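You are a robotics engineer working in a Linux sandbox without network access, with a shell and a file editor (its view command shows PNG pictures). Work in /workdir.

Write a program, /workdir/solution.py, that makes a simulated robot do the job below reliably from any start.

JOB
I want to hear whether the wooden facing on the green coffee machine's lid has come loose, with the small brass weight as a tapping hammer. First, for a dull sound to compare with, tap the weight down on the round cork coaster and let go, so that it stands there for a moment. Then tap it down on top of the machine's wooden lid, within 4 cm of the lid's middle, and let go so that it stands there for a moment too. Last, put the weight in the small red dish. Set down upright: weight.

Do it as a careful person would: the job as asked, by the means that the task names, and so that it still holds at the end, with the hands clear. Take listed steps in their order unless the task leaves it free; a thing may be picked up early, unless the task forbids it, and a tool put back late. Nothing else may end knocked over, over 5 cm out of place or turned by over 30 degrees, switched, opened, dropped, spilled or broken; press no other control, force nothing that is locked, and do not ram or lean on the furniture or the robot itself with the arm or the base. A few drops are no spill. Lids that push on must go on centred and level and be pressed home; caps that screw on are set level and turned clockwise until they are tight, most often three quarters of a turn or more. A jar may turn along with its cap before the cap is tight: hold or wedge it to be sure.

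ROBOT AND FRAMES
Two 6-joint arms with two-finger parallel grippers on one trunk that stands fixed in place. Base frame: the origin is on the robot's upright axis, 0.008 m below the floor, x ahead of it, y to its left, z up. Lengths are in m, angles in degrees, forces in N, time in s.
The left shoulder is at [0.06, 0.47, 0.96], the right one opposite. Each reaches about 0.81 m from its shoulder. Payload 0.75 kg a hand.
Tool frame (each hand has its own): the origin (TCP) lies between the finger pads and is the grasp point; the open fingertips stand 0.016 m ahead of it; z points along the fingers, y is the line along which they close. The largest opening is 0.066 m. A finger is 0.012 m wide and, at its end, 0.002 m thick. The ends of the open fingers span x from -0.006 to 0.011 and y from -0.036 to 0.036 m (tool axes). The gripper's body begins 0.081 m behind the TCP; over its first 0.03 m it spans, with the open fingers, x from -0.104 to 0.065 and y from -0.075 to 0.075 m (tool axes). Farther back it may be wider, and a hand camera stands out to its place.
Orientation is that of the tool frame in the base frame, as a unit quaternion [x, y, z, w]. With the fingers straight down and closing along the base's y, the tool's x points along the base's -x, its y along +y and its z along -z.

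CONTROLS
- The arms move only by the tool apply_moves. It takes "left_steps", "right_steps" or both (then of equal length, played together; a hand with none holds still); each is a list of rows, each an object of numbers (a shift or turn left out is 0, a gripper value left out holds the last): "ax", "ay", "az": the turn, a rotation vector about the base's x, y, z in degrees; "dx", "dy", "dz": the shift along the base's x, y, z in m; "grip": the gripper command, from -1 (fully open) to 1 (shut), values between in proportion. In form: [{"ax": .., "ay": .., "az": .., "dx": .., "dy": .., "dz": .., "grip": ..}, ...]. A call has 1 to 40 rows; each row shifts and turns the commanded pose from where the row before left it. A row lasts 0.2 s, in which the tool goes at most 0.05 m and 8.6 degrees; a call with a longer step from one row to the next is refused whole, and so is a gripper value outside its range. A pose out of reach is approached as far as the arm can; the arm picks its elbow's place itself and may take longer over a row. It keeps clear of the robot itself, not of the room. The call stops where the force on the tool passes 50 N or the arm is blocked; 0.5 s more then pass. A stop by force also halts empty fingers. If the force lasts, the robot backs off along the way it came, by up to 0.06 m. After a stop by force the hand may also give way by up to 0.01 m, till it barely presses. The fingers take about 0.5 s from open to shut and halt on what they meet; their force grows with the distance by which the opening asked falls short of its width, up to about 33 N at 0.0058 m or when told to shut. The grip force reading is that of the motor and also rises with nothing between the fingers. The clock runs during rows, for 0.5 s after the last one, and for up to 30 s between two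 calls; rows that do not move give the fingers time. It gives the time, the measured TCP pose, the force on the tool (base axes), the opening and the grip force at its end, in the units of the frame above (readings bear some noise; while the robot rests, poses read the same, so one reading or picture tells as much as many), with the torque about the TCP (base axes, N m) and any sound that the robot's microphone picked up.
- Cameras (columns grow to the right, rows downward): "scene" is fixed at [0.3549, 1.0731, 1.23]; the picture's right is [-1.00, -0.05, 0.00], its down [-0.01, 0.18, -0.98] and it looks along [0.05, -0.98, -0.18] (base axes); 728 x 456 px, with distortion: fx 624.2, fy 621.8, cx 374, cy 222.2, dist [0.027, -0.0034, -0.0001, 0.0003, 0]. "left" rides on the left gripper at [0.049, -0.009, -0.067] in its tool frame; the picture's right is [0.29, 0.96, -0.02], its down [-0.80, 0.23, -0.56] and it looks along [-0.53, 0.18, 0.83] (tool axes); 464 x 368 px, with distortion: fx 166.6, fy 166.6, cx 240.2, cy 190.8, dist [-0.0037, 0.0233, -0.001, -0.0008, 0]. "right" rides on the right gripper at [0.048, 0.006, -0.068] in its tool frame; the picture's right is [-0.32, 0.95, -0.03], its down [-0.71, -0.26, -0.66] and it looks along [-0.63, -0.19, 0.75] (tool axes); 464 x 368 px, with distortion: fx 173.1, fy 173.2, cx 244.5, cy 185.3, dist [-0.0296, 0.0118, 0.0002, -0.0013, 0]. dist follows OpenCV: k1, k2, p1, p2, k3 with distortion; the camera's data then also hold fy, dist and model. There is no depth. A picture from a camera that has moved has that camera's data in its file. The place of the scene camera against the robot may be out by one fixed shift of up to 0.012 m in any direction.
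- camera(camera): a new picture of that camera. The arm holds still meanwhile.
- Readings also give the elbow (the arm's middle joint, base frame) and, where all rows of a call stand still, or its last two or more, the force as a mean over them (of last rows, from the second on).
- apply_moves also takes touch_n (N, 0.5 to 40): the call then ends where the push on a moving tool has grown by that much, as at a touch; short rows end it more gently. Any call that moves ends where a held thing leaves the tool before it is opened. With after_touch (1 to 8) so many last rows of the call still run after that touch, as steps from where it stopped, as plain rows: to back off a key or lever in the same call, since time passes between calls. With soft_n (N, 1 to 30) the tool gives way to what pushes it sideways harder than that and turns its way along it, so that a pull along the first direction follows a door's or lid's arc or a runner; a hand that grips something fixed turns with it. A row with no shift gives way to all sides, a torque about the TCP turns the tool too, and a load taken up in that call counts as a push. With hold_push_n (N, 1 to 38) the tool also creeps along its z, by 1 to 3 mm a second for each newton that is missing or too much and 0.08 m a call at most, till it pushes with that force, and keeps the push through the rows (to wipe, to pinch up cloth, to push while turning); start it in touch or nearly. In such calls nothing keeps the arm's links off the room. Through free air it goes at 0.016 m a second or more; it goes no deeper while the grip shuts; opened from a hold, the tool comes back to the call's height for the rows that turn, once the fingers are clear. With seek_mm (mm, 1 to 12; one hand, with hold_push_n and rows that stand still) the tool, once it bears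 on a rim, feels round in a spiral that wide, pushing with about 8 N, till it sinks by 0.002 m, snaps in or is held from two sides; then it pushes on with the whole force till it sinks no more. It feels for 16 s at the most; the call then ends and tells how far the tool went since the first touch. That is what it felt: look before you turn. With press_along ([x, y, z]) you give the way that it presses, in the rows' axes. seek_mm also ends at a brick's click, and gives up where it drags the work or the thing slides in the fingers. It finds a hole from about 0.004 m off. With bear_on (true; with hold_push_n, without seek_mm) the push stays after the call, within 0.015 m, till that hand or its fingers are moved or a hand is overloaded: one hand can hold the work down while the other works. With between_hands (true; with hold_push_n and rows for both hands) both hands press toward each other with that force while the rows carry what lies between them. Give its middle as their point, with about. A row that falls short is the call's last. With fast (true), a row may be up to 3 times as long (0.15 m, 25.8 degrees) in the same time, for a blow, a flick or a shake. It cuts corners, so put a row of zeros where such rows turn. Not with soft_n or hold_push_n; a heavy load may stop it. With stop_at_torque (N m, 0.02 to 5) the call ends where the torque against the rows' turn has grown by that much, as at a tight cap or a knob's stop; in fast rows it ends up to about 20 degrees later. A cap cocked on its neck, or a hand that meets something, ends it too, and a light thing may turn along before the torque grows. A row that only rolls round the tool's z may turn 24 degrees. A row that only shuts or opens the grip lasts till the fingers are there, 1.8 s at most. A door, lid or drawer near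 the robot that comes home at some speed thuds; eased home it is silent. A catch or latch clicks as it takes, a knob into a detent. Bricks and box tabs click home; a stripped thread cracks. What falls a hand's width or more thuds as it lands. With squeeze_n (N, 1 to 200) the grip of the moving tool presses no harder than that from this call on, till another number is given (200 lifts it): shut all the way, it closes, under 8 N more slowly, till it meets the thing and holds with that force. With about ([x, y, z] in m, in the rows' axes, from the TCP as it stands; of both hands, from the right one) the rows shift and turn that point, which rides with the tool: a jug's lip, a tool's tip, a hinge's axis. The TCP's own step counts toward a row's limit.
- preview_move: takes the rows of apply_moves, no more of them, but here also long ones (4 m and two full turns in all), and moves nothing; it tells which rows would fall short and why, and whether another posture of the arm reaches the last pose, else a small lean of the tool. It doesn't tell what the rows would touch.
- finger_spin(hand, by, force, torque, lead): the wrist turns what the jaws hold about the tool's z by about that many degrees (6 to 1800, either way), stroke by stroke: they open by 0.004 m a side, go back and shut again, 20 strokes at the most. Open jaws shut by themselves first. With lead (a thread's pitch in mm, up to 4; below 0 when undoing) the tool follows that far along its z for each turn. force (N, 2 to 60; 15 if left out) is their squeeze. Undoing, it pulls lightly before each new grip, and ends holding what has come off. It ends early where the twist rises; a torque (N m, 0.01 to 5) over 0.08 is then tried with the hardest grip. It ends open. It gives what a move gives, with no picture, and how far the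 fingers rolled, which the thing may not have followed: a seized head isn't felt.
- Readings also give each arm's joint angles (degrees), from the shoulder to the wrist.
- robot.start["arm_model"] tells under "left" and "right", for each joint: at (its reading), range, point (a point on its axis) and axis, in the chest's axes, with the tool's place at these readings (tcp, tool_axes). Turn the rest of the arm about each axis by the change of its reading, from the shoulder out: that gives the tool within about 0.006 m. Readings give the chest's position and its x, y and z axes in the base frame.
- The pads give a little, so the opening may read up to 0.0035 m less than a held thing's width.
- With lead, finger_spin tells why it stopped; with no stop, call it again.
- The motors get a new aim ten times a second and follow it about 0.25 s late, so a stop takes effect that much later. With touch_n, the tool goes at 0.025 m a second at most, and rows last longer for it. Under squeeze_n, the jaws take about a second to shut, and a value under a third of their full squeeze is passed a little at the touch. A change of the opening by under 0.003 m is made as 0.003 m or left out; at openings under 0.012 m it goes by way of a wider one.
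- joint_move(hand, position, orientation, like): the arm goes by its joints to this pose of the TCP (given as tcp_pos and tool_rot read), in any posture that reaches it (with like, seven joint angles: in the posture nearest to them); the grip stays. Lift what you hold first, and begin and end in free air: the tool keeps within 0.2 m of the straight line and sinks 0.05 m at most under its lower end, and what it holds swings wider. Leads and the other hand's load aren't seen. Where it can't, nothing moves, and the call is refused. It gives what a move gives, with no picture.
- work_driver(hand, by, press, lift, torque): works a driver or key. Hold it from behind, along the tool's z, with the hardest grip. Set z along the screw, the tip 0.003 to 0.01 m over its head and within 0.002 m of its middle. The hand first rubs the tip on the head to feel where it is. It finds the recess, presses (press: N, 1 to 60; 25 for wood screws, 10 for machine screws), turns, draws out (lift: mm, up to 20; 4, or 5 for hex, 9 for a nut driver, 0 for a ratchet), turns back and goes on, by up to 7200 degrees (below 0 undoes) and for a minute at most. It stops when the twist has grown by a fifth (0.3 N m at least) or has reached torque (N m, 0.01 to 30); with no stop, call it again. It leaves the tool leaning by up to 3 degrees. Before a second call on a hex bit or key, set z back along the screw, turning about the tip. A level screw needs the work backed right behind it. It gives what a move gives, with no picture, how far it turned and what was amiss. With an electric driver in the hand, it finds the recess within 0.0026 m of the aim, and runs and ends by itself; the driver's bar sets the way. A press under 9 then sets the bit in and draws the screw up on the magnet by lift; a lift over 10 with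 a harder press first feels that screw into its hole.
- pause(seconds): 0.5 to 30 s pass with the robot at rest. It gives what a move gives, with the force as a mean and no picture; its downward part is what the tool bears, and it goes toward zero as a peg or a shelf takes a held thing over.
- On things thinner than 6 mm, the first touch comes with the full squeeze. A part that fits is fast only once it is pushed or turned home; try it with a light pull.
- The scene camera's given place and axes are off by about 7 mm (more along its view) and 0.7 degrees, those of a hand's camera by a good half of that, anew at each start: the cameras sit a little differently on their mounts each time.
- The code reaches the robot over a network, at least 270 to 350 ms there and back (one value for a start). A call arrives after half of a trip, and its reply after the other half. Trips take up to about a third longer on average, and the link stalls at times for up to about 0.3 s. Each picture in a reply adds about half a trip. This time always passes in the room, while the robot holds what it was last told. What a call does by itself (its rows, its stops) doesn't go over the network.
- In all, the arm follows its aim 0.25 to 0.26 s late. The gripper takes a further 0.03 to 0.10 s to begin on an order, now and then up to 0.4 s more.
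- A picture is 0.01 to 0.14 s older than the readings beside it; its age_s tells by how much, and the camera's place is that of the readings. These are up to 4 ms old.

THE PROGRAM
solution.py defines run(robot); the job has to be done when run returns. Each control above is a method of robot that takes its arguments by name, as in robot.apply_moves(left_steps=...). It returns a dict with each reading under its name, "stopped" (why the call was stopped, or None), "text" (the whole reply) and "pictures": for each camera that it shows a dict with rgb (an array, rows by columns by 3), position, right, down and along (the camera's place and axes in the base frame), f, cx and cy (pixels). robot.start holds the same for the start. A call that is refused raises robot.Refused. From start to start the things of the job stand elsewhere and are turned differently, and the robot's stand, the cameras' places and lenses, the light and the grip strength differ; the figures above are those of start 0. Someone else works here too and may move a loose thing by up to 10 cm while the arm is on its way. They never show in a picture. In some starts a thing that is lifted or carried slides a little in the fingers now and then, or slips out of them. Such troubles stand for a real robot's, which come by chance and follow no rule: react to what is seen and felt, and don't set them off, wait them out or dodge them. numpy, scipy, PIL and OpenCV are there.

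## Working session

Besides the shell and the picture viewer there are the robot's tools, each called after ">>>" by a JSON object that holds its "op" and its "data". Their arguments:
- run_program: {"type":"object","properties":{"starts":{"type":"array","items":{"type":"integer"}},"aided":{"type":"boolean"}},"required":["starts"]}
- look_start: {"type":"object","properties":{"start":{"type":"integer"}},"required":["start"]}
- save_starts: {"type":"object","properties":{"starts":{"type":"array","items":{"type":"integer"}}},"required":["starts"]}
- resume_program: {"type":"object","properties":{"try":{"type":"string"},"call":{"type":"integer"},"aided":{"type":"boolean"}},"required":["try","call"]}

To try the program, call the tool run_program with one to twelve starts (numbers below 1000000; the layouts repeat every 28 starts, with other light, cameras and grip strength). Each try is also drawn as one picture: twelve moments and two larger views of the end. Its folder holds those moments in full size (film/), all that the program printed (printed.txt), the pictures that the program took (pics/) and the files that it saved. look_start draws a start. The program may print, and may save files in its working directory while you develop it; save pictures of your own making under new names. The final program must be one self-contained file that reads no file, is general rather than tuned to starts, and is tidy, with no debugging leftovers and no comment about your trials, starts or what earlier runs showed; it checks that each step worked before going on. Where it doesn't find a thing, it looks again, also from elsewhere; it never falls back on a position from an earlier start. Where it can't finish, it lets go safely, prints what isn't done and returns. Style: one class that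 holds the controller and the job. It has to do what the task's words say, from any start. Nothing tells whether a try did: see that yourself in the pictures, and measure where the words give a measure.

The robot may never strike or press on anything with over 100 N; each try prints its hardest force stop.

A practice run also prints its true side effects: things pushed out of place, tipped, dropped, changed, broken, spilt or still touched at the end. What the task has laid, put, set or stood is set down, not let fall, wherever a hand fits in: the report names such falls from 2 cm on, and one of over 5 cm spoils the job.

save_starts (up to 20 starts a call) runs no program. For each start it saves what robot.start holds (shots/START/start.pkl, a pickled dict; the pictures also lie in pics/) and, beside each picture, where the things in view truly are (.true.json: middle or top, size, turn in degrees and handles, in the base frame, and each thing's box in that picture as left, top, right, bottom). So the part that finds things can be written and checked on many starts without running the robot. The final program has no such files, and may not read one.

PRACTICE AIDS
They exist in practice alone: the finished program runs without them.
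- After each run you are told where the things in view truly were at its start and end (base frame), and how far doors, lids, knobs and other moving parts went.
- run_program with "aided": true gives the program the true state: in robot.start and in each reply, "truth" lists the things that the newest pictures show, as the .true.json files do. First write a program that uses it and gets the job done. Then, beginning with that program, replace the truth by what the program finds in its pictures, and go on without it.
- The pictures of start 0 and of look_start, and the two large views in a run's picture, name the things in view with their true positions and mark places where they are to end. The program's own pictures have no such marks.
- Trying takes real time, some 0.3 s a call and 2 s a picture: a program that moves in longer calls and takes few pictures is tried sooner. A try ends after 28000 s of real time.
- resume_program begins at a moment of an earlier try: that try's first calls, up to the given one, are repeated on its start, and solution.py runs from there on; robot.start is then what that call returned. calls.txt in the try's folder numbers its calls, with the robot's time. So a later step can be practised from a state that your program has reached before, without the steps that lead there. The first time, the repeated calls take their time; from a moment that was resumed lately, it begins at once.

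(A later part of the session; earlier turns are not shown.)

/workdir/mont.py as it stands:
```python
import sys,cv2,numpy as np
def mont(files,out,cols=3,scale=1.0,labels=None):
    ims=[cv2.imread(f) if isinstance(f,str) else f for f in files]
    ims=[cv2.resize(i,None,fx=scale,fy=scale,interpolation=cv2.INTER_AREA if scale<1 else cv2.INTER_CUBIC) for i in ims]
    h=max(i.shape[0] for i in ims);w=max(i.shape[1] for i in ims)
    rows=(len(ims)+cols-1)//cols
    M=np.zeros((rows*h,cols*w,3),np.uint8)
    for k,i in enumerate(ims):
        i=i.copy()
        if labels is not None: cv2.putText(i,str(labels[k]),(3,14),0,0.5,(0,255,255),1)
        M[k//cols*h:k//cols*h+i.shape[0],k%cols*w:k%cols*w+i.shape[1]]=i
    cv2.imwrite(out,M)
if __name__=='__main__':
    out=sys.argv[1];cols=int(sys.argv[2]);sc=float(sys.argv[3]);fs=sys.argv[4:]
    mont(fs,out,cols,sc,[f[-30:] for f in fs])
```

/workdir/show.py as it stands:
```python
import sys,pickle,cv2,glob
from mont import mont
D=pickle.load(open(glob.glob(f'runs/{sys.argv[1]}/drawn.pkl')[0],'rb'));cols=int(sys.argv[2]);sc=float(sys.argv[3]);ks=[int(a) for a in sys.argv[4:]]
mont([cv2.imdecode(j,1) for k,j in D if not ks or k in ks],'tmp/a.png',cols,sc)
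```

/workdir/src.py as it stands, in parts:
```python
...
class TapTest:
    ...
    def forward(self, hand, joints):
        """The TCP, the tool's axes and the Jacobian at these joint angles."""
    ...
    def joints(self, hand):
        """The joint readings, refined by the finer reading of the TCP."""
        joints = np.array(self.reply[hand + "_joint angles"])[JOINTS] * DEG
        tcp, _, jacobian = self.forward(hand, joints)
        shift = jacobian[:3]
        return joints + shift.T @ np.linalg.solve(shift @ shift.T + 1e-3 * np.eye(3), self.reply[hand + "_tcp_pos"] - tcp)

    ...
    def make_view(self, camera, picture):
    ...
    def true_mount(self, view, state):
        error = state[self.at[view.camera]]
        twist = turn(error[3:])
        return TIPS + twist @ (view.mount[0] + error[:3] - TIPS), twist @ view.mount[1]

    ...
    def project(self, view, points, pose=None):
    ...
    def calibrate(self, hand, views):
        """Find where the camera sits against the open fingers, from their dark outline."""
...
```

```bash
cd /workdir && grep -n "PLAN\|!!" runs/007_start0/notes.txt | cut -c1-330; awk '/PLAN dish/{f=1} f' runs/007_start0/notes.txt | cut -c1-200 | head -50
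```

```text
6:#19 PLAN coaster left [36.] [315.1 -43.8 790.1] t 32.3 k 1.003 ([0.428, 0.042, 0.806], 0.791, 0)
31:#57 PLAN lid right [34.] [ 528.7  -28.  1027.2] t 90.3 k 1.000 ([0.319, -0.04, 0.812], 0.796, 0)
53:#95 PLAN counter right [34.] [310.   60.  789.8] t 157.1 k 0.993 ([0.539, -0.03, 1.039], 1.024, 0)
76:#131 PLAN dish left [22.] [422.8 183.9 795.9] t 212.5 k 0.991 ([0.32, 0.059, 0.806], 0.791, 0)
96:#166 PLAN dish left [16.] [420.1 182.9 797.4] t 272.5 k 0.984 ([0.434, 0.178, 0.813], 0.797, 0)
102:#179 PLAN dish left [16.] [419.8 182.6 798. ] t 291.7 k 0.981 ([0.434, 0.178, 0.813], 0.797, 0)
109:#194 PLAN dish left [16.] [431.7 174.6 797.8] t 315.6 k 0.981 ([0.444, 0.173, 0.813], 0.797, 0)
117:#207 apply_moves t=336.1 !! ['stops so far: 1, the hardest at 50 N', 'stopped in row 4 (left hand): the force on the tool passed its limit at 50 N (the readings are from after the stop); the commanded pose is now the measured one']
118:#208 apply_moves t=337.5 !! ['stops so far: 1, the hardest at 50 N']
120:#209 joint_move t=338.7 !! ['stops so far: 1, the hardest at 50 N']
121:#210 apply_moves t=340.5 !! ['stops so far: 1, the hardest at 50 N']
123:#211 apply_moves t=342.1 !! ['stops so far: 1, the hardest at 50 N']
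126:#213 apply_moves t=345.3 !! ['stops so far: 1, the hardest at 50 N']
127:#213 PLAN dish left [16.] [461.7 155.2 797.6] t 345.3 k 0.981 ([0.453, 0.168, 0.813], 0.797, 0)
128:#214 apply_moves t=347.1 !! ['stops so far: 1, the hardest at 50 N']
129:#215 apply_moves t=349.0 !! ['stops so far: 1, the hardest at 50 N']
131:#217 apply_moves t=351.8 !! ['stops so far: 1, the hardest at 50 N']
132:#217 PLAN dish left [20.] [440.2 170.  797.5] t 351.8 k 0.981 ([0.453, 0.168, 0.813], 0.797, 0)
133:#218 apply_moves t=353.6 !! ['stops so far: 1, the hardest at 50 N']
134:#219 apply_moves t=355.4 !! ['stops so far: 1, the hardest at 50 N']
136:#221 apply_moves t=358.1 !! ['stops so far: 1, the hardest at 50 N']
138:#223 apply_moves t=360.7 !! ['stops so far: 1, the hardest at 50 N']
141:#226 apply_moves t=363.9 !! ['stops so far: 1, the hardest at 50 N']
143:#228 apply_moves t=366.2 !! ['stops so far: 1, the hardest at 50 N']
145:#229 apply_moves t=367.9 !! ['stops so far: 1, the hardest at 50 N']
147:#230 apply_moves t=369.5 !! ['stops so far: 1, the hardest at 50 N']
149:#231 apply_moves t=370.9 !! ['stops so far: 2, the hardest at 50 N', 'stopped in row 4 (left hand): the force on the tool passed its limit at 50 N (the readings are from after the stop); the commanded pose is now the measured one']
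150:#232 apply_moves t=372.4 !! ['stops so far: 2, the hardest at 50 N']
152:#233 joint_move t=373.4 !! ['stops so far: 2, the hardest at 50 N']
153:#234 apply_moves t=375.3 !! ['stops so far: 2, the hardest at 50 N']
156:#236 apply_moves t=378.5 !! ['stops so far: 2, the hardest at 50 N']
157:#236 PLAN dish left [18.] [448.1 165.3 797.3] t 378.5 k 0.980 ([0.459, 0.164, 0.813], 0.797, 0)
158:#237 apply_moves t=380.1 !! ['stops so far: 2, the hardest at 50 N']
160:#239 apply_moves t=382.8 !! ['stops so far: 2, the hardest at 50 N']
162:#241 apply_moves t=385.5 !! ['stops so far: 2, the hardest at 50 N']
165:#244 apply_moves t=388.8 !! ['stops so far: 2, the hardest at 50 N']
168:#247 apply_moves t=392.3 !! ['stops so far: 2, the hardest at 50 N']
169:#248 apply_moves t=395.4 !! ['stops so far: 2, the hardest at 50 N']
170:#249 apply_moves t=399.0 !! ['stops so far: 2, the hardest at 50 N']
#131 PLAN dish left [22.] [422.8 183.9 795.9] t 212.5 k 0.991 ([0.32, 0.059, 0.806], 0.791, 0)
#136 left c:1.00 (n27 s1 r0.2 e-0.1) d:0.99 (n16 s0 r0.2 e0.2) l:-0.08 w:0.97 (n29 s2 r0.3 e-0.5) | c[-9.2  2.5 -1.1] d[-9.6  2.9 -0.8] w[-10.3   2.3  -0.4]
#138 left c:1.00 (n19 s0 r0.1 e-0.1) d:0.41 w:1.00 (n33 s1 r0.2 e-0.5) | c[-9.3  2.5 -1.2] w[-10.4   2.3  -0.5]
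#140 left c:1.00 (n18 s0 r0.1 e-0.1) d:-0.04 w:0.99 (n35 s1 r0.2 e-0.4) | c[-9.3  2.5 -1.2] w[-10.3   2.3  -0.5]
#142 left c:1.00 (n18 s0 r0.1 e-0.1) w:0.99 (n36 s0 r0.4 e-0.2) | c[-9.3  2.5 -1.2] w[-10.4   2.3  -0.5]
#143 pinch [ 0.2 -0.7 -3.3] F [-6.8, 11.4, 5.4] 0.0661 ([0.32, 0.059, 0.806], 0.791, 0)
#144 pinch [-1.1  1.4 -0.6] F [-6.6, 11.7, 5.0] 0.0661 ([0.32, 0.059, 0.806], 0.791, 0)
#145 left c:1.00 (n18 s0 r0.1 e-0.1) w:1.00 (n37 s0 r0.5 e-0.1) | c[-9.4  2.4 -1.1] w[-10.4   2.2  -0.4]
#149 left c:-0.06 d:1.00 (n29 s5 r0.2 e0.3) l:-0.00 | d[-10.2   1.5  -0.3]
#151 left d:1.00 (n27 s1 r0.2 e0.3) | d[-10.4   1.2  -0.1]
#153 left d:0.46 | 
#154 left d:0.47 | 
#154 down [-3.8  3.4 18.9] F [-1.5, 0.8, 5.1] 0.0213 ([0.428, 0.184, 0.831], 0.815, 1)
#155 down [-2.8  2.4 12.9] F [-10.6, 6.8, 3.3] 0.0213 ([0.429, 0.183, 0.824], 0.809, 1)
#156 down [-0.3  1.6  7.1] F [-10.7, 6.9, 2.8] 0.0213 ([0.431, 0.182, 0.819], 0.803, 1)
#157 down [ 0.7 -0.7  2.3] F [-9.2, 9.6, 2.6] 0.0213 ([0.432, 0.18, 0.814], 0.798, 0)
#158 down [ 1.4 -2.7  1.3] F [-0.8, 1.4, 7.0] 0.0213 ([0.433, 0.178, 0.813], 0.797, 0)
#159 down [ 2.  -2.7  1. ] F [2.7, -3.2, 8.8] 0.0213 ([0.434, 0.179, 0.813], 0.797, 0)
#160 down [ 2.3 -2.7  1. ] F [5.6, -6.4, 12.1] 0.0213 ([0.434, 0.179, 0.813], 0.797, 0)
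#166 left d:0.98 (n36 s2 r0.3 e0.5) w:0.94 (n33 s9 r0.9 e-0.2) | d[-11.9   1.9   0.4] w[-0.  -3.3  0.9]
#166 PLAN dish left [16.] [420.1 182.9 797.4] t 272.5 k 0.984 ([0.434, 0.178, 0.813], 0.797, 0)
#169 left c:-0.07 d:0.97 (n36 s0 r0.1 e0.1) w:0.87 (n22 s10 r1.1 e0.6) (Mn30 s0 r0.5 e-0.1) | d[-11.9   1.9   0.3] w[-6.1  0.4  0.7]
#171 left d:0.98 (n36 s0 r0.3 e0.2) w:0.94 (n31 s10 r1.3 e-1.3) (Mn30 s1 r0.8 e-0.1) | d[-12.    2.    0.3] w[-3.6 -0.6  0.6]
#173 left d:0.97 (n32 s1 r0.4 e0.3) w:0.95 (n31 s16 r2.4 e-0.9) (Mn30 s1 r1.3 e0.5) | d[-12.1   1.9   0.5]
#174 left d:0.95 (n32 s0 r0.3 e0.2) w:0.98 (n32 s10 r2.1 e-0.9) (Mn30 s0 r1.7 e0.0) | d[-12.1   1.9   0.6]
#179 left c:1.00 (n36 s1 r0.1 e-0.0) d:0.89 (n36 s0 r0.2 e-0.2) l:1.00 (n37 s0 r0.2 e0.2) w:0.93 (Mn26 s0 r0.4 e-0.3) | c[-10.6   1.7   0.6] d[-12.2   1.6   1. ] l[-10.2   2.8   1. ] w[-2.   5.   1.2]
#179 PLAN dish left [16.] [419.8 182.6 798. ] t 291.7 k 0.981 ([0.434, 0.178, 0.813], 0.797, 0)
#182 left d:0.91 (n36 s0 r0.1 e0.0) w:0.90 (n29 s35 r0.8 e-0.0) (Mn28 s0 r0.7 e-0.1) | d[-12.2   1.6   0.9] w[-5.5 -1.1  1.1]
#184 left d:0.96 (n36 s0 r0.2 e0.0) w:0.94 (n31 s8 r1.6 e-1.2) (Mn31 s0 r1.0 e0.1) | d[-12.2   1.6   0.9] w[-4.2 -1.5  1. ]
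#186 left d:0.94 (n31 s0 r0.3 e0.2) w:0.97 (n32 s9 r2.4 e-0.9) (Mn28 s1 r1.0 e0.5) | d[-12.3   1.5   1. ] w[ 0.7 -4.5  1.4]
#188 left d:0.91 (n30 s361 r1.1 e-3.3) (Mn30 s0 r0.4 e0.0) w:0.95 (n27 s20 r1.3 e0.2) (Mn30 s0 r1.2 e-0.0) | d[-12.5   1.4   1. ]
#189 left d:0.93 (n30 s0 r0.3 e0.1) w:0.94 (n25 s18 r1.6 e0.5) (Mn32 s1 r1.7 e-0.0) | d[-12.6   1.4   1. ]
#194 left c:1.00 (n36 s0 r0.1 e-0.1) d:0.89 (n36 s9 r0.4 e-0.2) l:1.00 (n36 s2 r0.2 e0.2) w:0.91 (Mn26 s0 r0.3 e-0.3) | c[-10.3   1.6   0.4] d[-10.3  -1.4   0.8] l[-10.1   2.5   1. ] w[0.2 1.6 1.1]
#194 PLAN dish left [16.] [431.7 174.6 797.8] t 315.6 k 0.981 ([0.444, 0.173, 0.813], 0.797, 0)
#197 left d:0.96 (n36 s17 r0.2 e0.4) w:0.90 (n30 s24 r0.8 e-0.1) (Mn29 s0 r0.8 e-0.1) | d[-11.   -1.    0.5] w[-4.7 -3.1  0.8]
#199 left d:0.95 (n36 s7 r0.3 e0.6) w:0.93 (n31 s9 r1.4 e-1.2) (Mn31 s1 r0.7 e-0.1) | d[-11.2  -0.8   0.5] w[-4.3 -3.8  0.6]
#201 left d:0.92 (n32 s5 r0.3 e0.7) w:0.92 (n30 s18 r2.3 e-1.0) (Mn28 s0 r0.9 e0.3) | d[-11.4  -0.7   0.6] w[ 2.1 -6.8  0.9]
#203 left d:0.97 (n31 s189 r0.6 e-2.1) (Mn32 s1 r0.3 e0.3) w:0.95 (n32 s41 r2.1 e0.1) (Mn31 s2 r1.1 e0.0) | d[-12.1   0.1   0.6]
#204 left d:0.97 (n32 s0 r0.3 e0.1) w:0.98 (n33 s35 r1.8 e0.0) (Mn29 s1 r0.9 e0.3) | d[-12.2   0.1   0.6] w[ 1.1 -6.3  0.9]
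#205 pinch [ -6.6   5.7 -21.5] F [-14.8, 9.8, 22.7] 0.0661 ([0.468, 0.157, 0.813], 0.797, 0)
#206 pinch [ -8.1   6.8 -21. ] F [-11.6, 7.9, 38.1] 0.0661 ([0.469, 0.157, 0.813], 0.797, 0)
#207 apply_moves t=336.1 !! ['stops so far: 1, the hardest at 50 N', 'stopped in row 4 (left hand): the force on the tool passed its limit at 50 N (the readings are from after the stop); the commanded
#208 apply_moves t=337.5 !! ['stops so far: 1, the hardest at 50 N']
#208 pinch [ -5.4   4.7 -49.1] F [0.8, -0.9, -10.1] 0.0661 ([0.468, 0.158, 0.813], 0.797, 0)
#209 joint_move t=338.7 !! ['stops so far: 1, the hardest at 50 N']
#210 apply_moves t=340.5 !! ['stops so far: 1, the hardest at 50 N']
#210 pinch [ -9.4   6.6 -21.4] F [3.7, -2.5, 29.2] 0.0661 ([0.475, 0.153, 0.813], 0.797, 0)
#211 apply_moves t=342.1 !! ['stops so far: 1, the hardest at 50 N']
#211 pinch [ -9.7   6.8 -20.7] F [9.1, -4.5, 43.1] 0.0661 ([0.475, 0.153, 0.813], 0.797, 0)
#212 left d:0.86 (Mn24 s1 r0.3 e-0.1) w:0.94 (n20 s44 r3.7 e0.5) (Mn26 s1 r0.9 e0.5) | d[-11.3   0.2   0.5] w[ 3.4 -8.7  1. ]
```

```bash
cd /workdir && grep -n "PLAN\|!!" runs/007_start7/notes.txt | cut -c1-330; awk '/PLAN dish/{f=1} f' runs/007_start7/notes.txt | cut -c1-200 | head -42
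```

```text
6:#20 PLAN coaster right [22.] [ 338.2 -103.1  786.5] t 34.4 k 0.988 ([0.339, 0.024, 0.793], 0.777, 0)
28:#57 PLAN lid left [36.] [ 526.6   13.4 1011.7] t 96.4 k 0.987 ([0.34, -0.102, 0.798], 0.783, 0)
47:#92 PLAN counter left [34.] [310.    0.  777.8] t 159.9 k 0.992 ([0.526, 0.014, 1.026], 1.01, 0)
71:#129 PLAN dish left [22.] [367.1 148.6 783.1] t 216.7 k 0.997 ([0.312, -0.004, 0.793], 0.777, 0)
96:#167 PLAN dish left [16.] [365.8 149.1 785.1] t 272.9 k 0.994 ([0.366, 0.152, 0.799], 0.783, 0)
103:#179 apply_moves t=290.6 !! ['stops so far: 1, the hardest at 50 N', 'stopped in row 4 (left hand): the force on the tool passed its limit at 50 N (the readings are from after the stop); the commanded pose is now the measured one']
104:#180 apply_moves t=292.1 !! ['stops so far: 1, the hardest at 50 N']
106:#181 joint_move t=293.2 !! ['stops so far: 1, the hardest at 50 N']
107:#182 apply_moves t=295.0 !! ['stops so far: 1, the hardest at 50 N']
109:#183 apply_moves t=296.6 !! ['stops so far: 1, the hardest at 50 N']
112:#185 apply_moves t=299.8 !! ['stops so far: 1, the hardest at 50 N']
113:#185 PLAN dish left [24.] [398.2 123.  786.2] t 299.8 k 0.992 ([0.374, 0.147, 0.799], 0.783, 0)
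114:#186 apply_moves t=301.6 !! ['stops so far: 1, the hardest at 50 N']
115:#187 apply_moves t=303.7 !! ['stops so far: 1, the hardest at 50 N']
117:#189 apply_moves t=306.8 !! ['stops so far: 1, the hardest at 50 N']
118:#189 PLAN dish left [20.] [374.2 143.5 786.3] t 306.8 k 0.991 ([0.374, 0.147, 0.799], 0.783, 0)
119:#190 apply_moves t=308.5 !! ['stops so far: 1, the hardest at 50 N']
120:#191 apply_moves t=310.4 !! ['stops so far: 1, the hardest at 50 N']
122:#193 apply_moves t=313.1 !! ['stops so far: 1, the hardest at 50 N']
124:#195 apply_moves t=315.6 !! ['stops so far: 1, the hardest at 50 N']
126:#197 apply_moves t=318.2 !! ['stops so far: 1, the hardest at 50 N']
128:#199 apply_moves t=320.3 !! ['stops so far: 1, the hardest at 50 N']
130:#200 apply_moves t=321.7 !! ['stops so far: 1, the hardest at 50 N']
132:#201 apply_moves t=323.2 !! ['stops so far: 1, the hardest at 50 N']
134:#202 apply_moves t=324.6 !! ['stops so far: 1, the hardest at 50 N']
137:#204 apply_moves t=327.9 !! ['stops so far: 1, the hardest at 50 N']
138:#204 PLAN dish left [16.] [375.4 133.3 786.3] t 327.9 k 0.987 ([0.375, 0.137, 0.799], 0.783, 0)
139:#205 apply_moves t=329.5 !! ['stops so far: 1, the hardest at 50 N']
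141:#207 apply_moves t=332.3 !! ['stops so far: 1, the hardest at 50 N']
143:#209 apply_moves t=334.8 !! ['stops so far: 1, the hardest at 50 N']
145:#211 apply_moves t=337.4 !! ['stops so far: 1, the hardest at 50 N']
148:#214 apply_moves t=341.0 !! ['stops so far: 1, the hardest at 50 N']
149:#215 apply_moves t=344.0 !! ['stops so far: 1, the hardest at 50 N']
150:#216 apply_moves t=346.0 !! ['stops so far: 1, the hardest at 50 N']
151:#217 pause t=347.4 !! ['stops so far: 1, the hardest at 50 N']
153:#218 PLAN dish left [18.] [374.7 133.4 786.3] t 347.4 k 0.987 ([0.375, 0.137, 0.799], 0.783, 0)
154:#219 apply_moves t=350.3 !! ['stops so far: 1, the hardest at 50 N']
155:#220 apply_moves t=353.1 !! ['stops so far: 1, the hardest at 50 N']
157:#222 apply_moves t=355.8 !! ['stops so far: 1, the hardest at 50 N']
159:#224 apply_moves t=358.4 !! ['stops so far: 1, the hardest at 50 N']
161:#226 apply_moves t=361.0 !! ['stops so far: 1, the hardest at 50 N']
163:#228 apply_moves t=363.5 !! ['stops so far: 1, the hardest at 50 N']
165:#229 apply_moves t=365.1 !! ['stops so far: 1, the hardest at 50 N']
167:#230 apply_moves t=366.7 !! ['stops so far: 1, the hardest at 50 N']
169:#231 apply_moves t=368.4 !! ['stops so far: 2, the hardest at 51 N', 'stopped in row 4 (left hand): the force on the tool passed its limit at 51 N (the readings are from after the stop); the commanded pose is now the measured one']
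170:#232 apply_moves t=369.8 !! ['stops so far: 2, the hardest at 51 N']
172:#233 joint_move t=370.9 !! ['stops so far: 2, the hardest at 51 N']
173:#234 apply_moves t=372.7 !! ['stops so far: 2, the hardest at 51 N']
176:#236 apply_moves t=375.8 !! ['stops so far: 2, the hardest at 51 N']
177:#236 PLAN dish left [24.] [375.  133.7 786.2] t 375.8 k 0.987 ([0.38, 0.119, 0.799], 0.783, 0)
178:#237 apply_moves t=377.4 !! ['stops so far: 2, the hardest at 51 N']
179:#238 apply_moves t=379.2 !! ['stops so far: 2, the hardest at 51 N']
181:#240 apply_moves t=382.1 !! ['stops so far: 2, the hardest at 51 N']
183:#242 apply_moves t=384.7 !! ['stops so far: 2, the hardest at 51 N']
185:#244 apply_moves t=387.2 !! ['stops so far: 2, the hardest at 51 N']
187:#246 apply_moves t=389.5 !! ['stops so far: 2, the hardest at 51 N']
189:#247 apply_moves t=391.0 !! ['stops so far: 2, the hardest at 51 N']
191:#248 apply_moves t=392.4 !! ['stops so far: 2, the hardest at 51 N']
193:#249 apply_moves t=393.8 !! ['stops so far: 2, the hardest at 51 N']
196:#251 apply_moves t=397.1 !! ['stops so far: 2, the hardest at 51 N']
197:#252 apply_moves t=400.6 !! ['stops so far: 2, the hardest at 51 N']
198:#253 apply_moves t=404.1 !! ['stops so far: 2, the hardest at 51 N']
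199:#254 apply_moves t=405.9 !! ['stops so far: 2, the hardest at 51 N']
#129 PLAN dish left [22.] [367.1 148.6 783.1] t 216.7 k 0.997 ([0.312, -0.004, 0.793], 0.777, 0)
#132 left c:1.00 (n29 s0 r0.1 e0.1) d:0.11 l:-0.01 w:1.00 (n29 s0 r0.2 e-0.2) | c[-0.4 -0.9 -0.2] w[ 0.7 -1.1  0. ]
#134 left c:1.00 (n25 s0 r0.1 e-0.0) w:0.99 (n33 s0 r0.2 e-0.2) | c[-0.4 -0.8 -0.2] w[ 0.7 -1.1  0.1]
#136 left c:1.00 (n24 s0 r0.0 e-0.1) w:0.99 (n35 s0 r0.3 e-0.1) | c[-0.4 -0.9 -0.1] w[ 0.6 -1.1  0.2]
#138 left c:0.99 (n23 s0 r0.0 e-0.0) w:0.99 (n36 s0 r0.3 e-0.1) | c[-0.4 -0.8 -0.1] w[ 0.7 -1.1 -0. ]
#139 pinch [-0.4  0.7 -3.9] F [-7.4, 14.0, 5.0] 0.0659 ([0.312, -0.004, 0.793], 0.777, 0)
#140 pinch [-1.4  3.1 -1.4] F [0.7, 1.0, 5.2] 0.0659 ([0.312, -0.004, 0.793], 0.777, 0)
#141 pinch [-0.5  2.9 -0.5] F [5.5, -10.9, -4.3] 0.0659 ([0.312, -0.004, 0.793], 0.777, 0)
#142 pinch [ 0.3 -0.6  1. ] F [7.0, -12.4, -5.3] 0.0659 ([0.312, -0.004, 0.793], 0.777, 0)
#143 left c:0.99 (n22 s0 r0.1 e0.0) w:0.94 (n36 s1 r0.3 e-0.2) | c[-0.4 -0.7 -0.3] w[ 1.  -1.3 -0.7]
#147 left c:0.99 (n18 s0 r0.1 e-0.0) d:1.00 (n30 s1 r0.1 e0.4) l:0.33 | c[-0.3 -0.8 -0. ] d[-0.7 -0.5  0.4]
#149 left c:0.99 (n21 s0 r0.1 e-0.0) d:1.00 (n26 s0 r0.2 e0.2) | c[-0.3 -0.8  0.4] d[-0.8 -0.5  0.8]
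#151 left c:0.97 (n32 s0 r0.1 e-0.0) d:0.37 | c[-0.3 -0.9  0.5]
#152 left c:0.97 (n32 s0 r0.1 e-0.0) d:0.37 | c[-0.3 -0.9  0.5]
#152 down [-3.5  3.9 20.5] F [-8.5, 7.6, 2.9] 0.0213 ([0.363, 0.153, 0.819], 0.803, 0)
#153 down [-3.8  3.8 15.7] F [-9.1, 10.3, 3.6] 0.0213 ([0.363, 0.153, 0.814], 0.798, 1)
#154 down [-0.2 -0.  13.8] F [-6.8, 7.7, 4.1] 0.0213 ([0.366, 0.15, 0.812], 0.796, 0)
#155 down [ 1.7 -1.6 12.2] F [1.1, -2.8, 6.3] 0.0213 ([0.367, 0.148, 0.81], 0.795, 1)
#156 down [0.6 0.6 9.2] F [0.5, -1.2, 3.6] 0.0213 ([0.367, 0.15, 0.807], 0.792, 0)
#157 down [-2.2 -0.2  5.1] F [-1.2, 1.0, 5.6] 0.0213 ([0.364, 0.15, 0.803], 0.788, 1)
#158 down [-0.1 -0.1  2.2] F [1.7, -0.8, 5.6] 0.0213 ([0.366, 0.15, 0.801], 0.785, 0)
#159 down [ 1.9 -0.4  0.9] F [0.6, 0.7, 8.0] 0.0213 ([0.368, 0.149, 0.799], 0.783, 0)
#160 down [ 2.2 -1.4  0.9] F [-2.0, 3.5, 9.1] 0.0213 ([0.368, 0.148, 0.799], 0.783, 1)
#161 down [ 2.  -2.   0.9] F [-1.8, 2.9, 10.4] 0.0213 ([0.368, 0.148, 0.799], 0.783, 1)
#167 left c:0.32 d:0.99 (n35 s10 r0.2 e0.7) l:0.07 w:0.97 (n28 s10 r0.4 e-0.2) | d[-0.2 -1.9  2. ] w[15.1 -9.7  2.7]
#167 PLAN dish left [16.] [365.8 149.1 785.1] t 272.9 k 0.994 ([0.366, 0.152, 0.799], 0.783, 0)
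#170 left c:0.52 d:0.96 (n34 s3 r0.1 e0.5) l:0.11 w:0.76 (n16 s3 r1.6 e0.5) (Mn26 s0 r0.4 e-0.1) | d[-0.3 -1.9  2.2] w[ 7.6 -6.   2.8]
#172 left c:0.44 d:0.98 (n36 s1 r0.2 e0.4) w:0.89 (n24 s9 r0.7 e-0.5) | d[-0.3 -1.9  2.5] w[ 9.1 -6.8  3.4]
#174 left c:0.11 d:1.00 (n33 s2 r0.2 e0.5) w:0.96 (n27 s19 r1.5 e-0.4) (Mn27 s1 r0.5 e0.5) | d[-0.4 -1.9  3. ] w[13.6 -9.5  4.2]
#176 left d:0.90 (n22 s96 r0.9 e-0.9) (Mn29 s1 r0.8 e0.2) w:0.97 (n28 s25 r1.4 e0.3) (Mn30 s1 r0.9 e-0.2) | d[ 1.6 -1.1  6.2] w[ 14.6 -10.7   3. ]
#177 pinch [ -7.1   6.8 -19.8] F [-10.5, 10.3, 23.8] 0.0648 ([0.391, 0.131, 0.8], 0.784, 5)
#178 pinch [ -7.6   6.2 -19.5] F [-10.2, 10.2, 38.2] 0.0645 ([0.392, 0.131, 0.8], 0.784, 5)
#179 apply_moves t=290.6 !! ['stops so far: 1, the hardest at 50 N', 'stopped in row 4 (left hand): the force on the tool passed its limit at 50 N (the readings are from after the stop); the commanded
#180 apply_moves t=292.1 !! ['stops so far: 1, the hardest at 50 N']
#180 pinch [ -6.1   3.4 -50.7] F [-1.1, 1.5, -9.0] 0.0659 ([0.391, 0.134, 0.799], 0.783, 0)
#181 joint_move t=293.2 !! ['stops so far: 1, the hardest at 50 N']
#182 apply_moves t=295.0 !! ['stops so far: 1, the hardest at 50 N']
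#182 pinch [ -8.    7.7 -20.4] F [3.0, -3.7, 29.0] 0.0654 ([0.397, 0.127, 0.8], 0.783, 2)
#183 apply_moves t=296.6 !! ['stops so far: 1, the hardest at 50 N']
#183 pinch [ -9.5   8.7 -19.9] F [10.0, -8.6, 45.7] 0.0653 ([0.398, 0.126, 0.799], 0.783, 2)
#184 left d:0.82 (Mn21 s0 r0.7 e0.2) w:0.90 (n20 s48 r2.1 e0.6) (Mn31 s2 r0.7 e0.1) | d[ 0.2 -1.   5.1] w[ 17.  -10.7   3.9]
#185 apply_moves t=299.8 !! ['stops so far: 1, the hardest at 50 N']
```

```bash
cd /workdir && ls runs/006_start4/pics/*.png | wc -l; python3 mont.py tmp/a.png 7 0.55 $(ls runs/006_start4/pics/*.png | sed -n 12,46p); python3 show.py 007_start0 4 0.5 149 151 153 166 169 173 179 188; cp tmp/a.png tmp/b.png;  python3 mont.py tmp/a.png 7 0.55 $(ls runs/006_start4/pics/*.png | sed -n 12,46p)
```

```text
38
```

View /workdir/tmp/a.png

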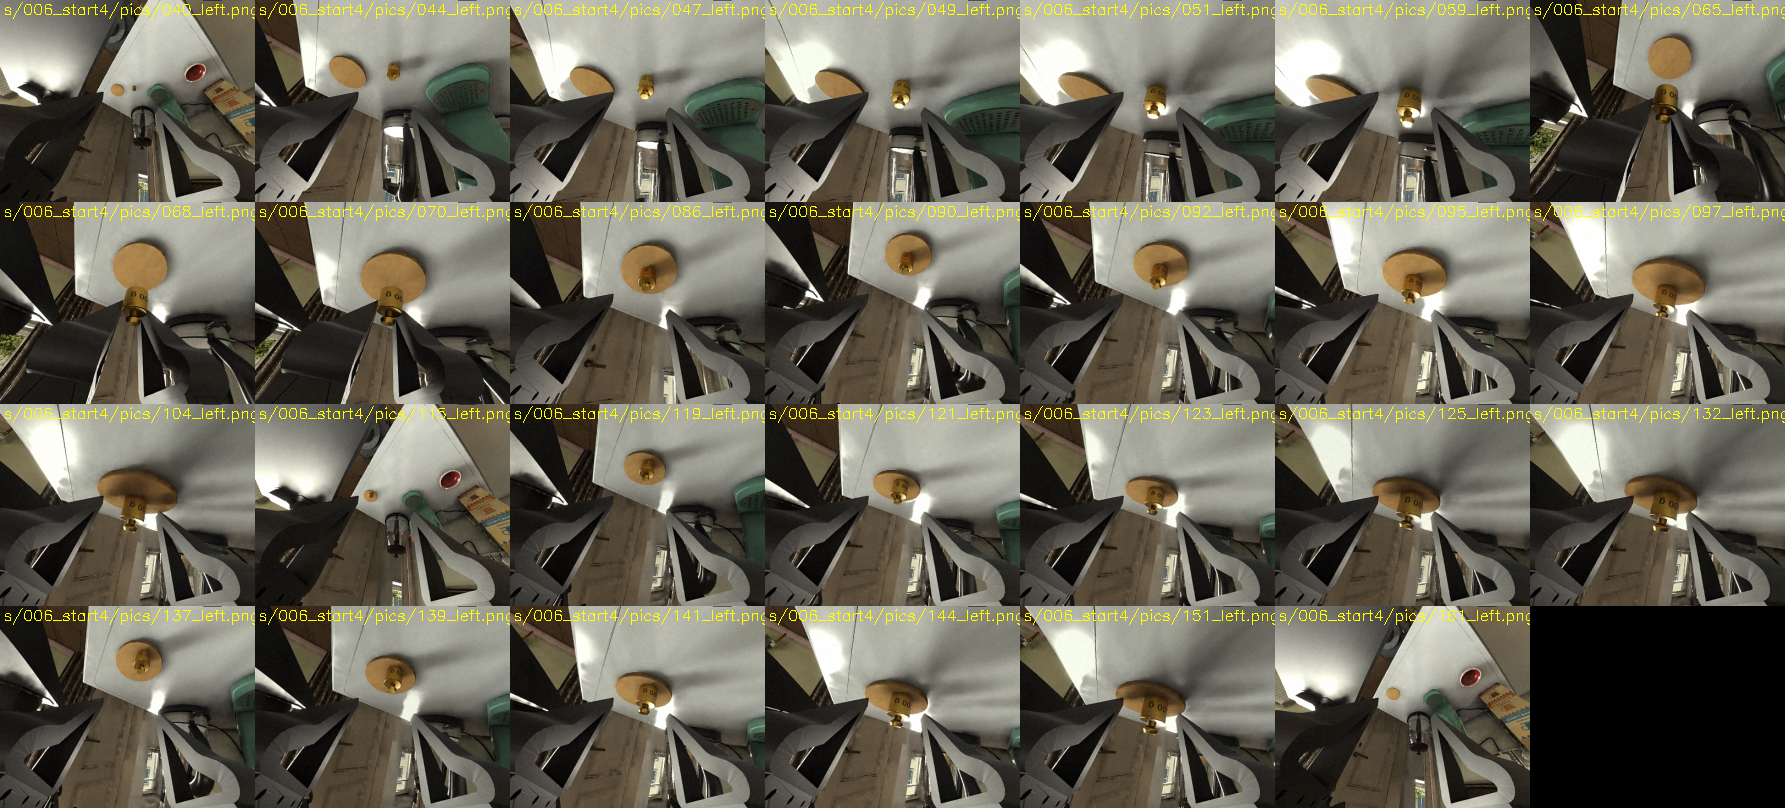

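View /workdir/tmp/b.png

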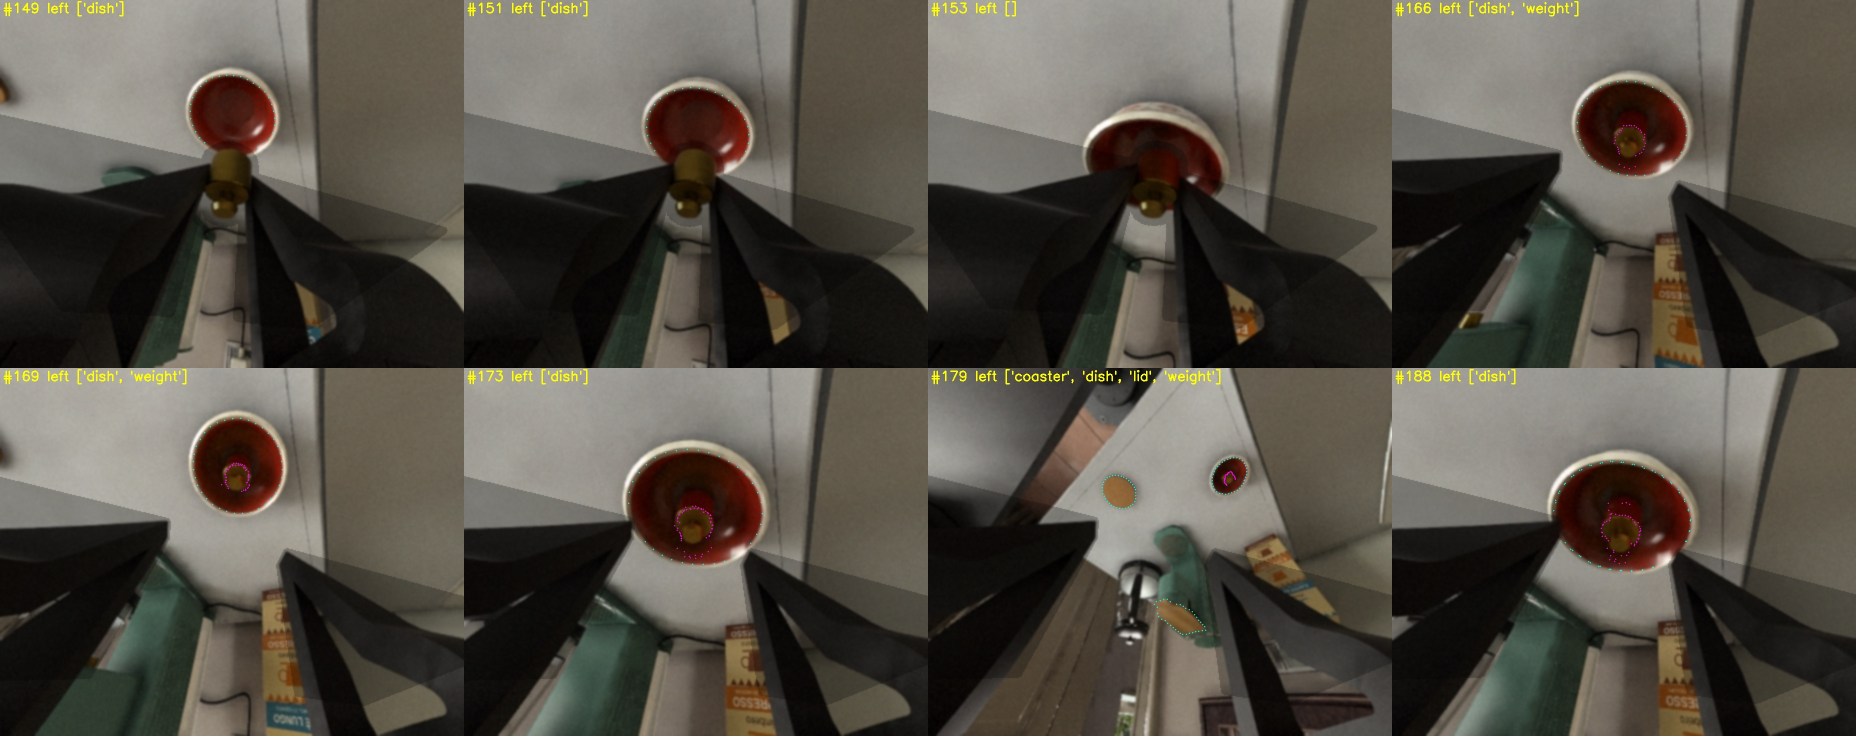

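```bash
cd /workdir && cat > lg.py <<'EOF'
import pickle,glob,numpy as np,cv2,importlib
from types import SimpleNamespace as NS
np.set_printoptions(precision=1,suppress=True,linewidth=200)
import src
from mont import mont
def load(run): return pickle.load(open(f'runs/{run}/log.pkl','rb'))
def job(L,cls=None): return (cls or src.TapTest)(NS(start=L[0][2]))
def views(L,J,cam=None):
    out=[]
    for k,(n,a,r) in enumerate(L):
        if 'left_tcp_pos' in r: J.reply=r
        for c,p in (r.get('pictures') or {}).items():
            if cam in (None,c):
                v=J.make_view(c,p); v.k=k; v.raw=np.array(p['rgb']); v.reply=J.reply; v.truth=r.get('truth'); out.append(v)
    return out
EOF
cat > t1.py <<'EOF'
from lg import *
ims=[]
for run in ['007_start0','007_start4','007_start7']:
    L=load(run);J=job(L)
    for h in src.HANDS:
        V=[v for v in views(L,J,h) if v.k>0]
        J.calibrate(h,V[:2]); b=J.state[J.at[h][:3]].copy()
        op=[v for v in V if v.opening>0.064]
        J.calibrate(h,op[2:7]); b2=J.state[J.at[h][:3]].copy() if len(op)>2 else b
        print(run,h,b*1e3,b2*1e3,len(op)) 
        J.state[J.at[h][:3]]=b
        v=V[0];im=cv2.resize(v.raw[...,::-1],None,fx=3,fy=3,interpolation=cv2.INTER_CUBIC)
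        for side in (1,-1):
            back, front = np.array([-0.0013, side * 0.033, 0.0165]), np.array([0.0086, side * 0.033, 0.0165]);outer = front + [0, side * 0.0018, 0]
            P=np.array([back + [-0.0039, 0, -0.022],back,front,outer,outer + [0.0048, side * 0.0086, -0.022]])
            cv2.polylines(im,[np.int32(J.project(v,P,J.true_mount(v,J.state))*3+1.5)],False,(0,255,0),1)
        ims.append(im[250:800,300:1100])
mont(ims,'tmp/a.png',2,1)
EOF
sed -i 's/J.calibrate(h,op\[2:7\]); b2/J.calibrate(h,op[2:7] or op); b2/' t1.py; python3 t1.py
```

```text
007_start0 left [-0.3 -0.4  2. ] [-0.2 -0.4  2.4] 44
007_start0 right [ 0.9 -2.9 -1.7] [ 0.9 -2.9 -1. ] 14
007_start4 left [-3.6  3.5 13.4] [1.  5.  4.5] 26
007_start4 right [-5.1 -3.7  0.8] [-5.1 -3.7  0.8] 2
007_start7 left [ 4.2 -3.3 -1.4] [ 3.9 -3.2 -1.9] 47
007_start7 right [-5.1  1.7  2.8] [-5.2  1.9  3.3] 8
```

View /workdir/tmp/a.png

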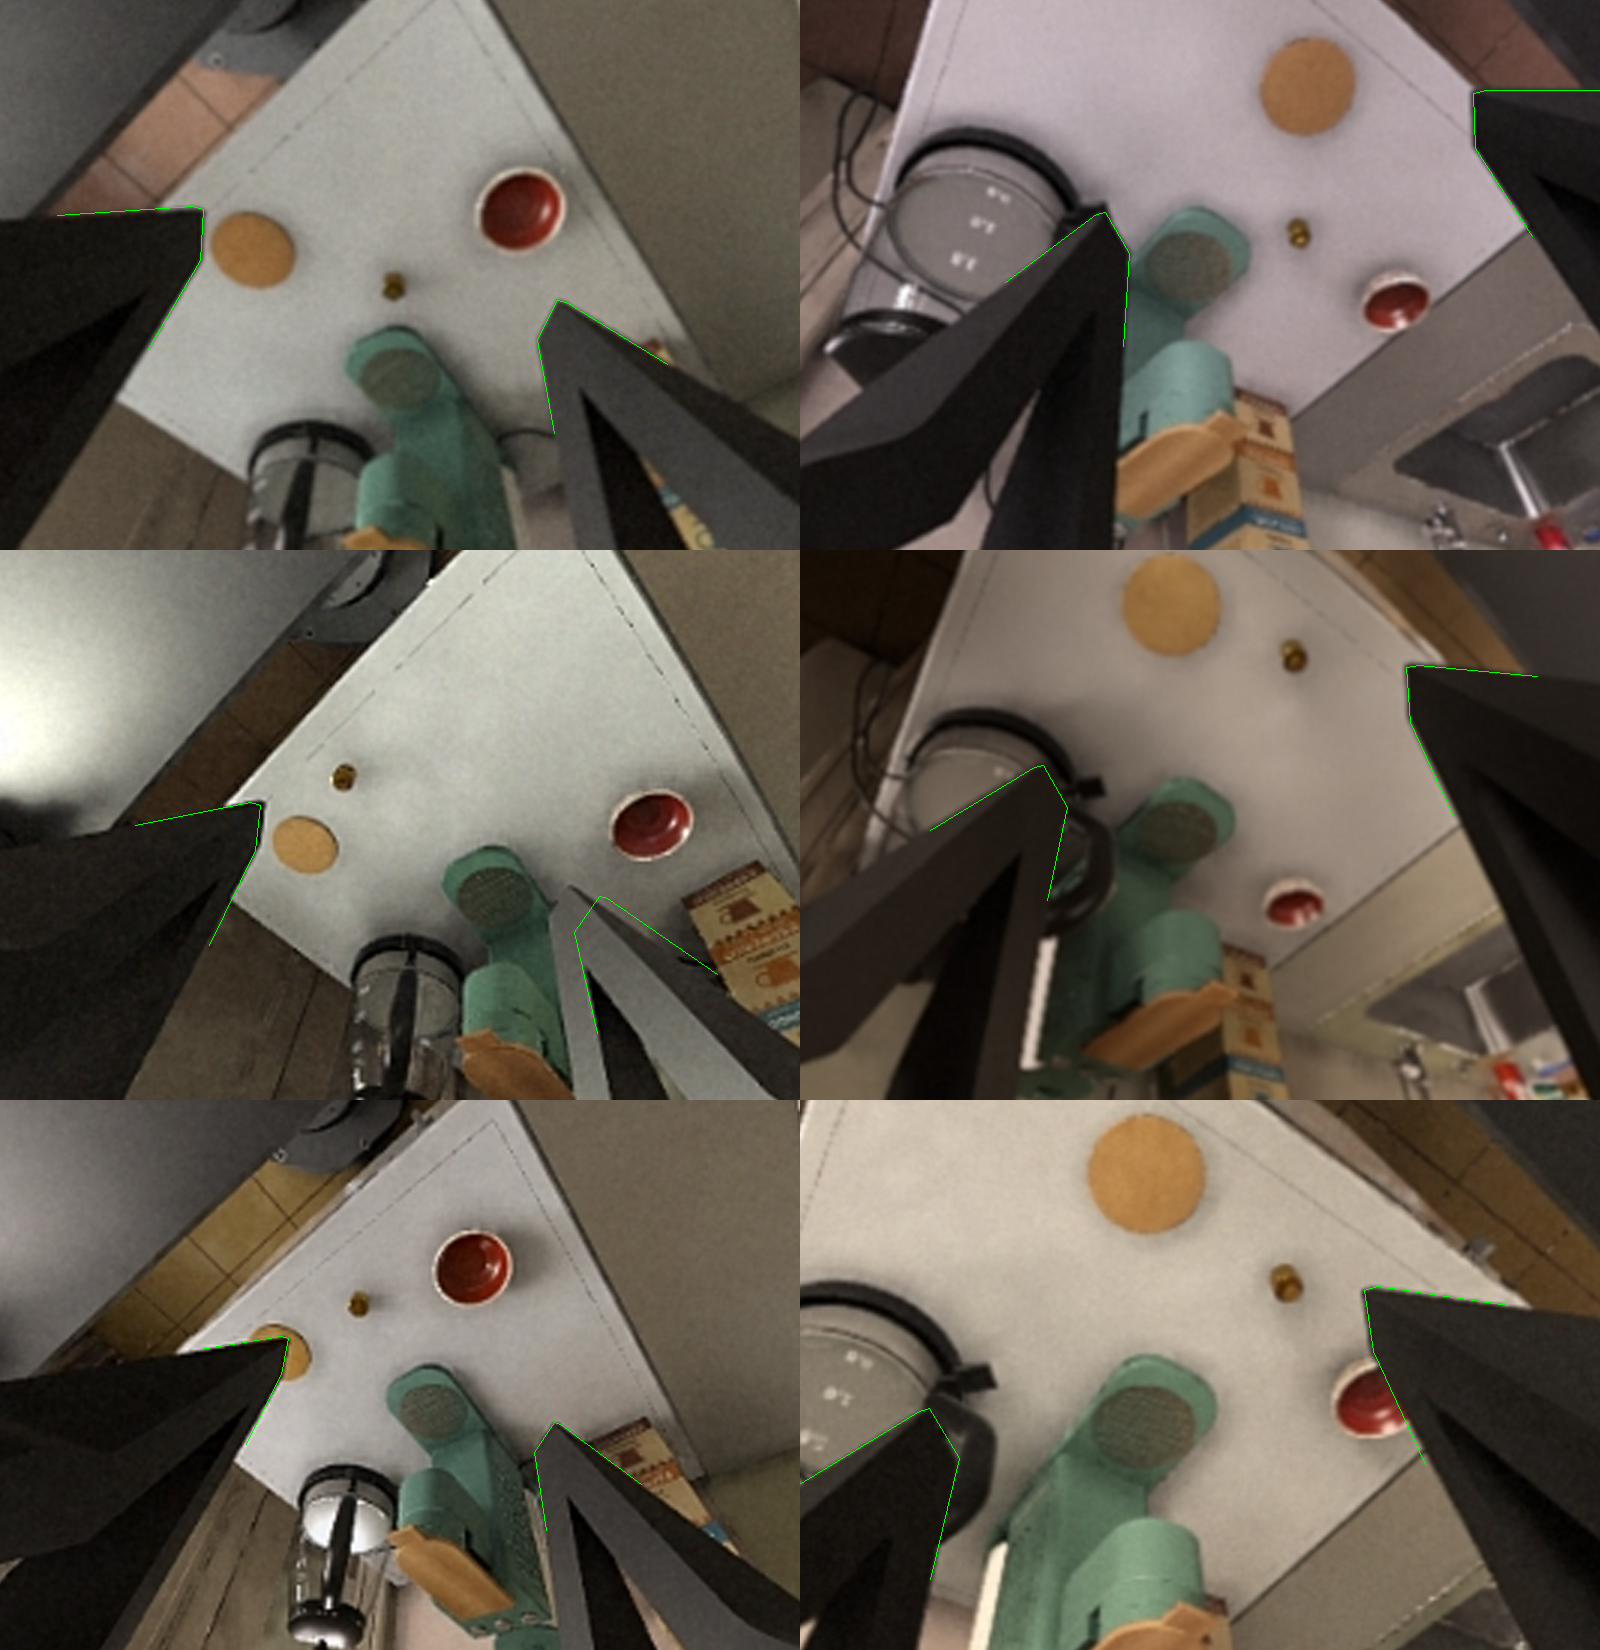

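```bash
cd /workdir && cat > t2.py <<'EOF'
from lg import *
L=load('007_start0');J=job(L);h='left'
V=[v for v in views(L,J,h) if v.k>0];J.calibrate(h,V[:2]);v=V[0]
p,A=J.true_mount(v,J.state)
for u,w in [(583,392),(608,520),(712,540),(538,340),(558,300)]:
    px=np.array([(u+300-1.5)/3,(w+250-1.5)/3]);K=np.array([[v.focal[0],0,v.centre[0]],[0,v.focal[1],v.centre[1]],[0,0,1]])
    n=cv2.undistortPoints(px[None,None],K,np.array(v.dist))[0,0];d=A@np.r_[n,1];print((p+d*(0.033-p[1])/d[1])*1e3)
rows=[]
for run in glob.glob('runs/00[4-7]*/log.pkl'):
    L=pickle.load(open(run,'rb'))
    if len(L[0])!=3 or 'arm_model' not in L[0][2]: print(run,'skip');continue
    J=job(L)
    for n,a,r in L:
        if 'left_tcp_pos' not in r or 'stops so far' in r['text']: continue
        J.reply=r
        for h in src.HANDS:
            t,R,_=J.forward(h,J.joints(h));rows.append((np.linalg.norm(t-.2*R[:,2]-J.arms[h].points[1]),np.linalg.norm(r[h+'_wrist_force'])))
rows=np.array(rows)
for a in [.3,.4,.5,.53,.55,.56,.57,.58,.59,.595,.6,.605]:
    m=(rows[:,0]>a)&(rows[:,0]<a+.01)
    if m.any(): print(a,m.sum(),rows[m,1].max())
ims=[]
for run,ks in [('007_start0',[149,169]),('007_start4',[40,156]),('007_start7',[23,40])]:
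    L=load(run);J=job(L)
    for v in views(L,J):
        if v.k in ks: ims.append(np.uint8((v.raw[...,::-1]/255.)**.5*255))
mont(ims,'tmp/a.png',3,1.2)
EOF
python3 t2.py
```

```text
[ 5. 33. -6.]
[ -0.2  33.  -25.6]
[ 13.3  33.  -36.9]
[-0.9 33.  16.3]
[ 8.7 33.  16.6]Traceback (most recent call last):
  File "/workdir/t2.py", line 11, in <module>
    if len(L[0])!=3 or 'arm_model' not in L[0][2]: print(run,'skip');continue
                                          ~~~~^^^
KeyError: 2
```

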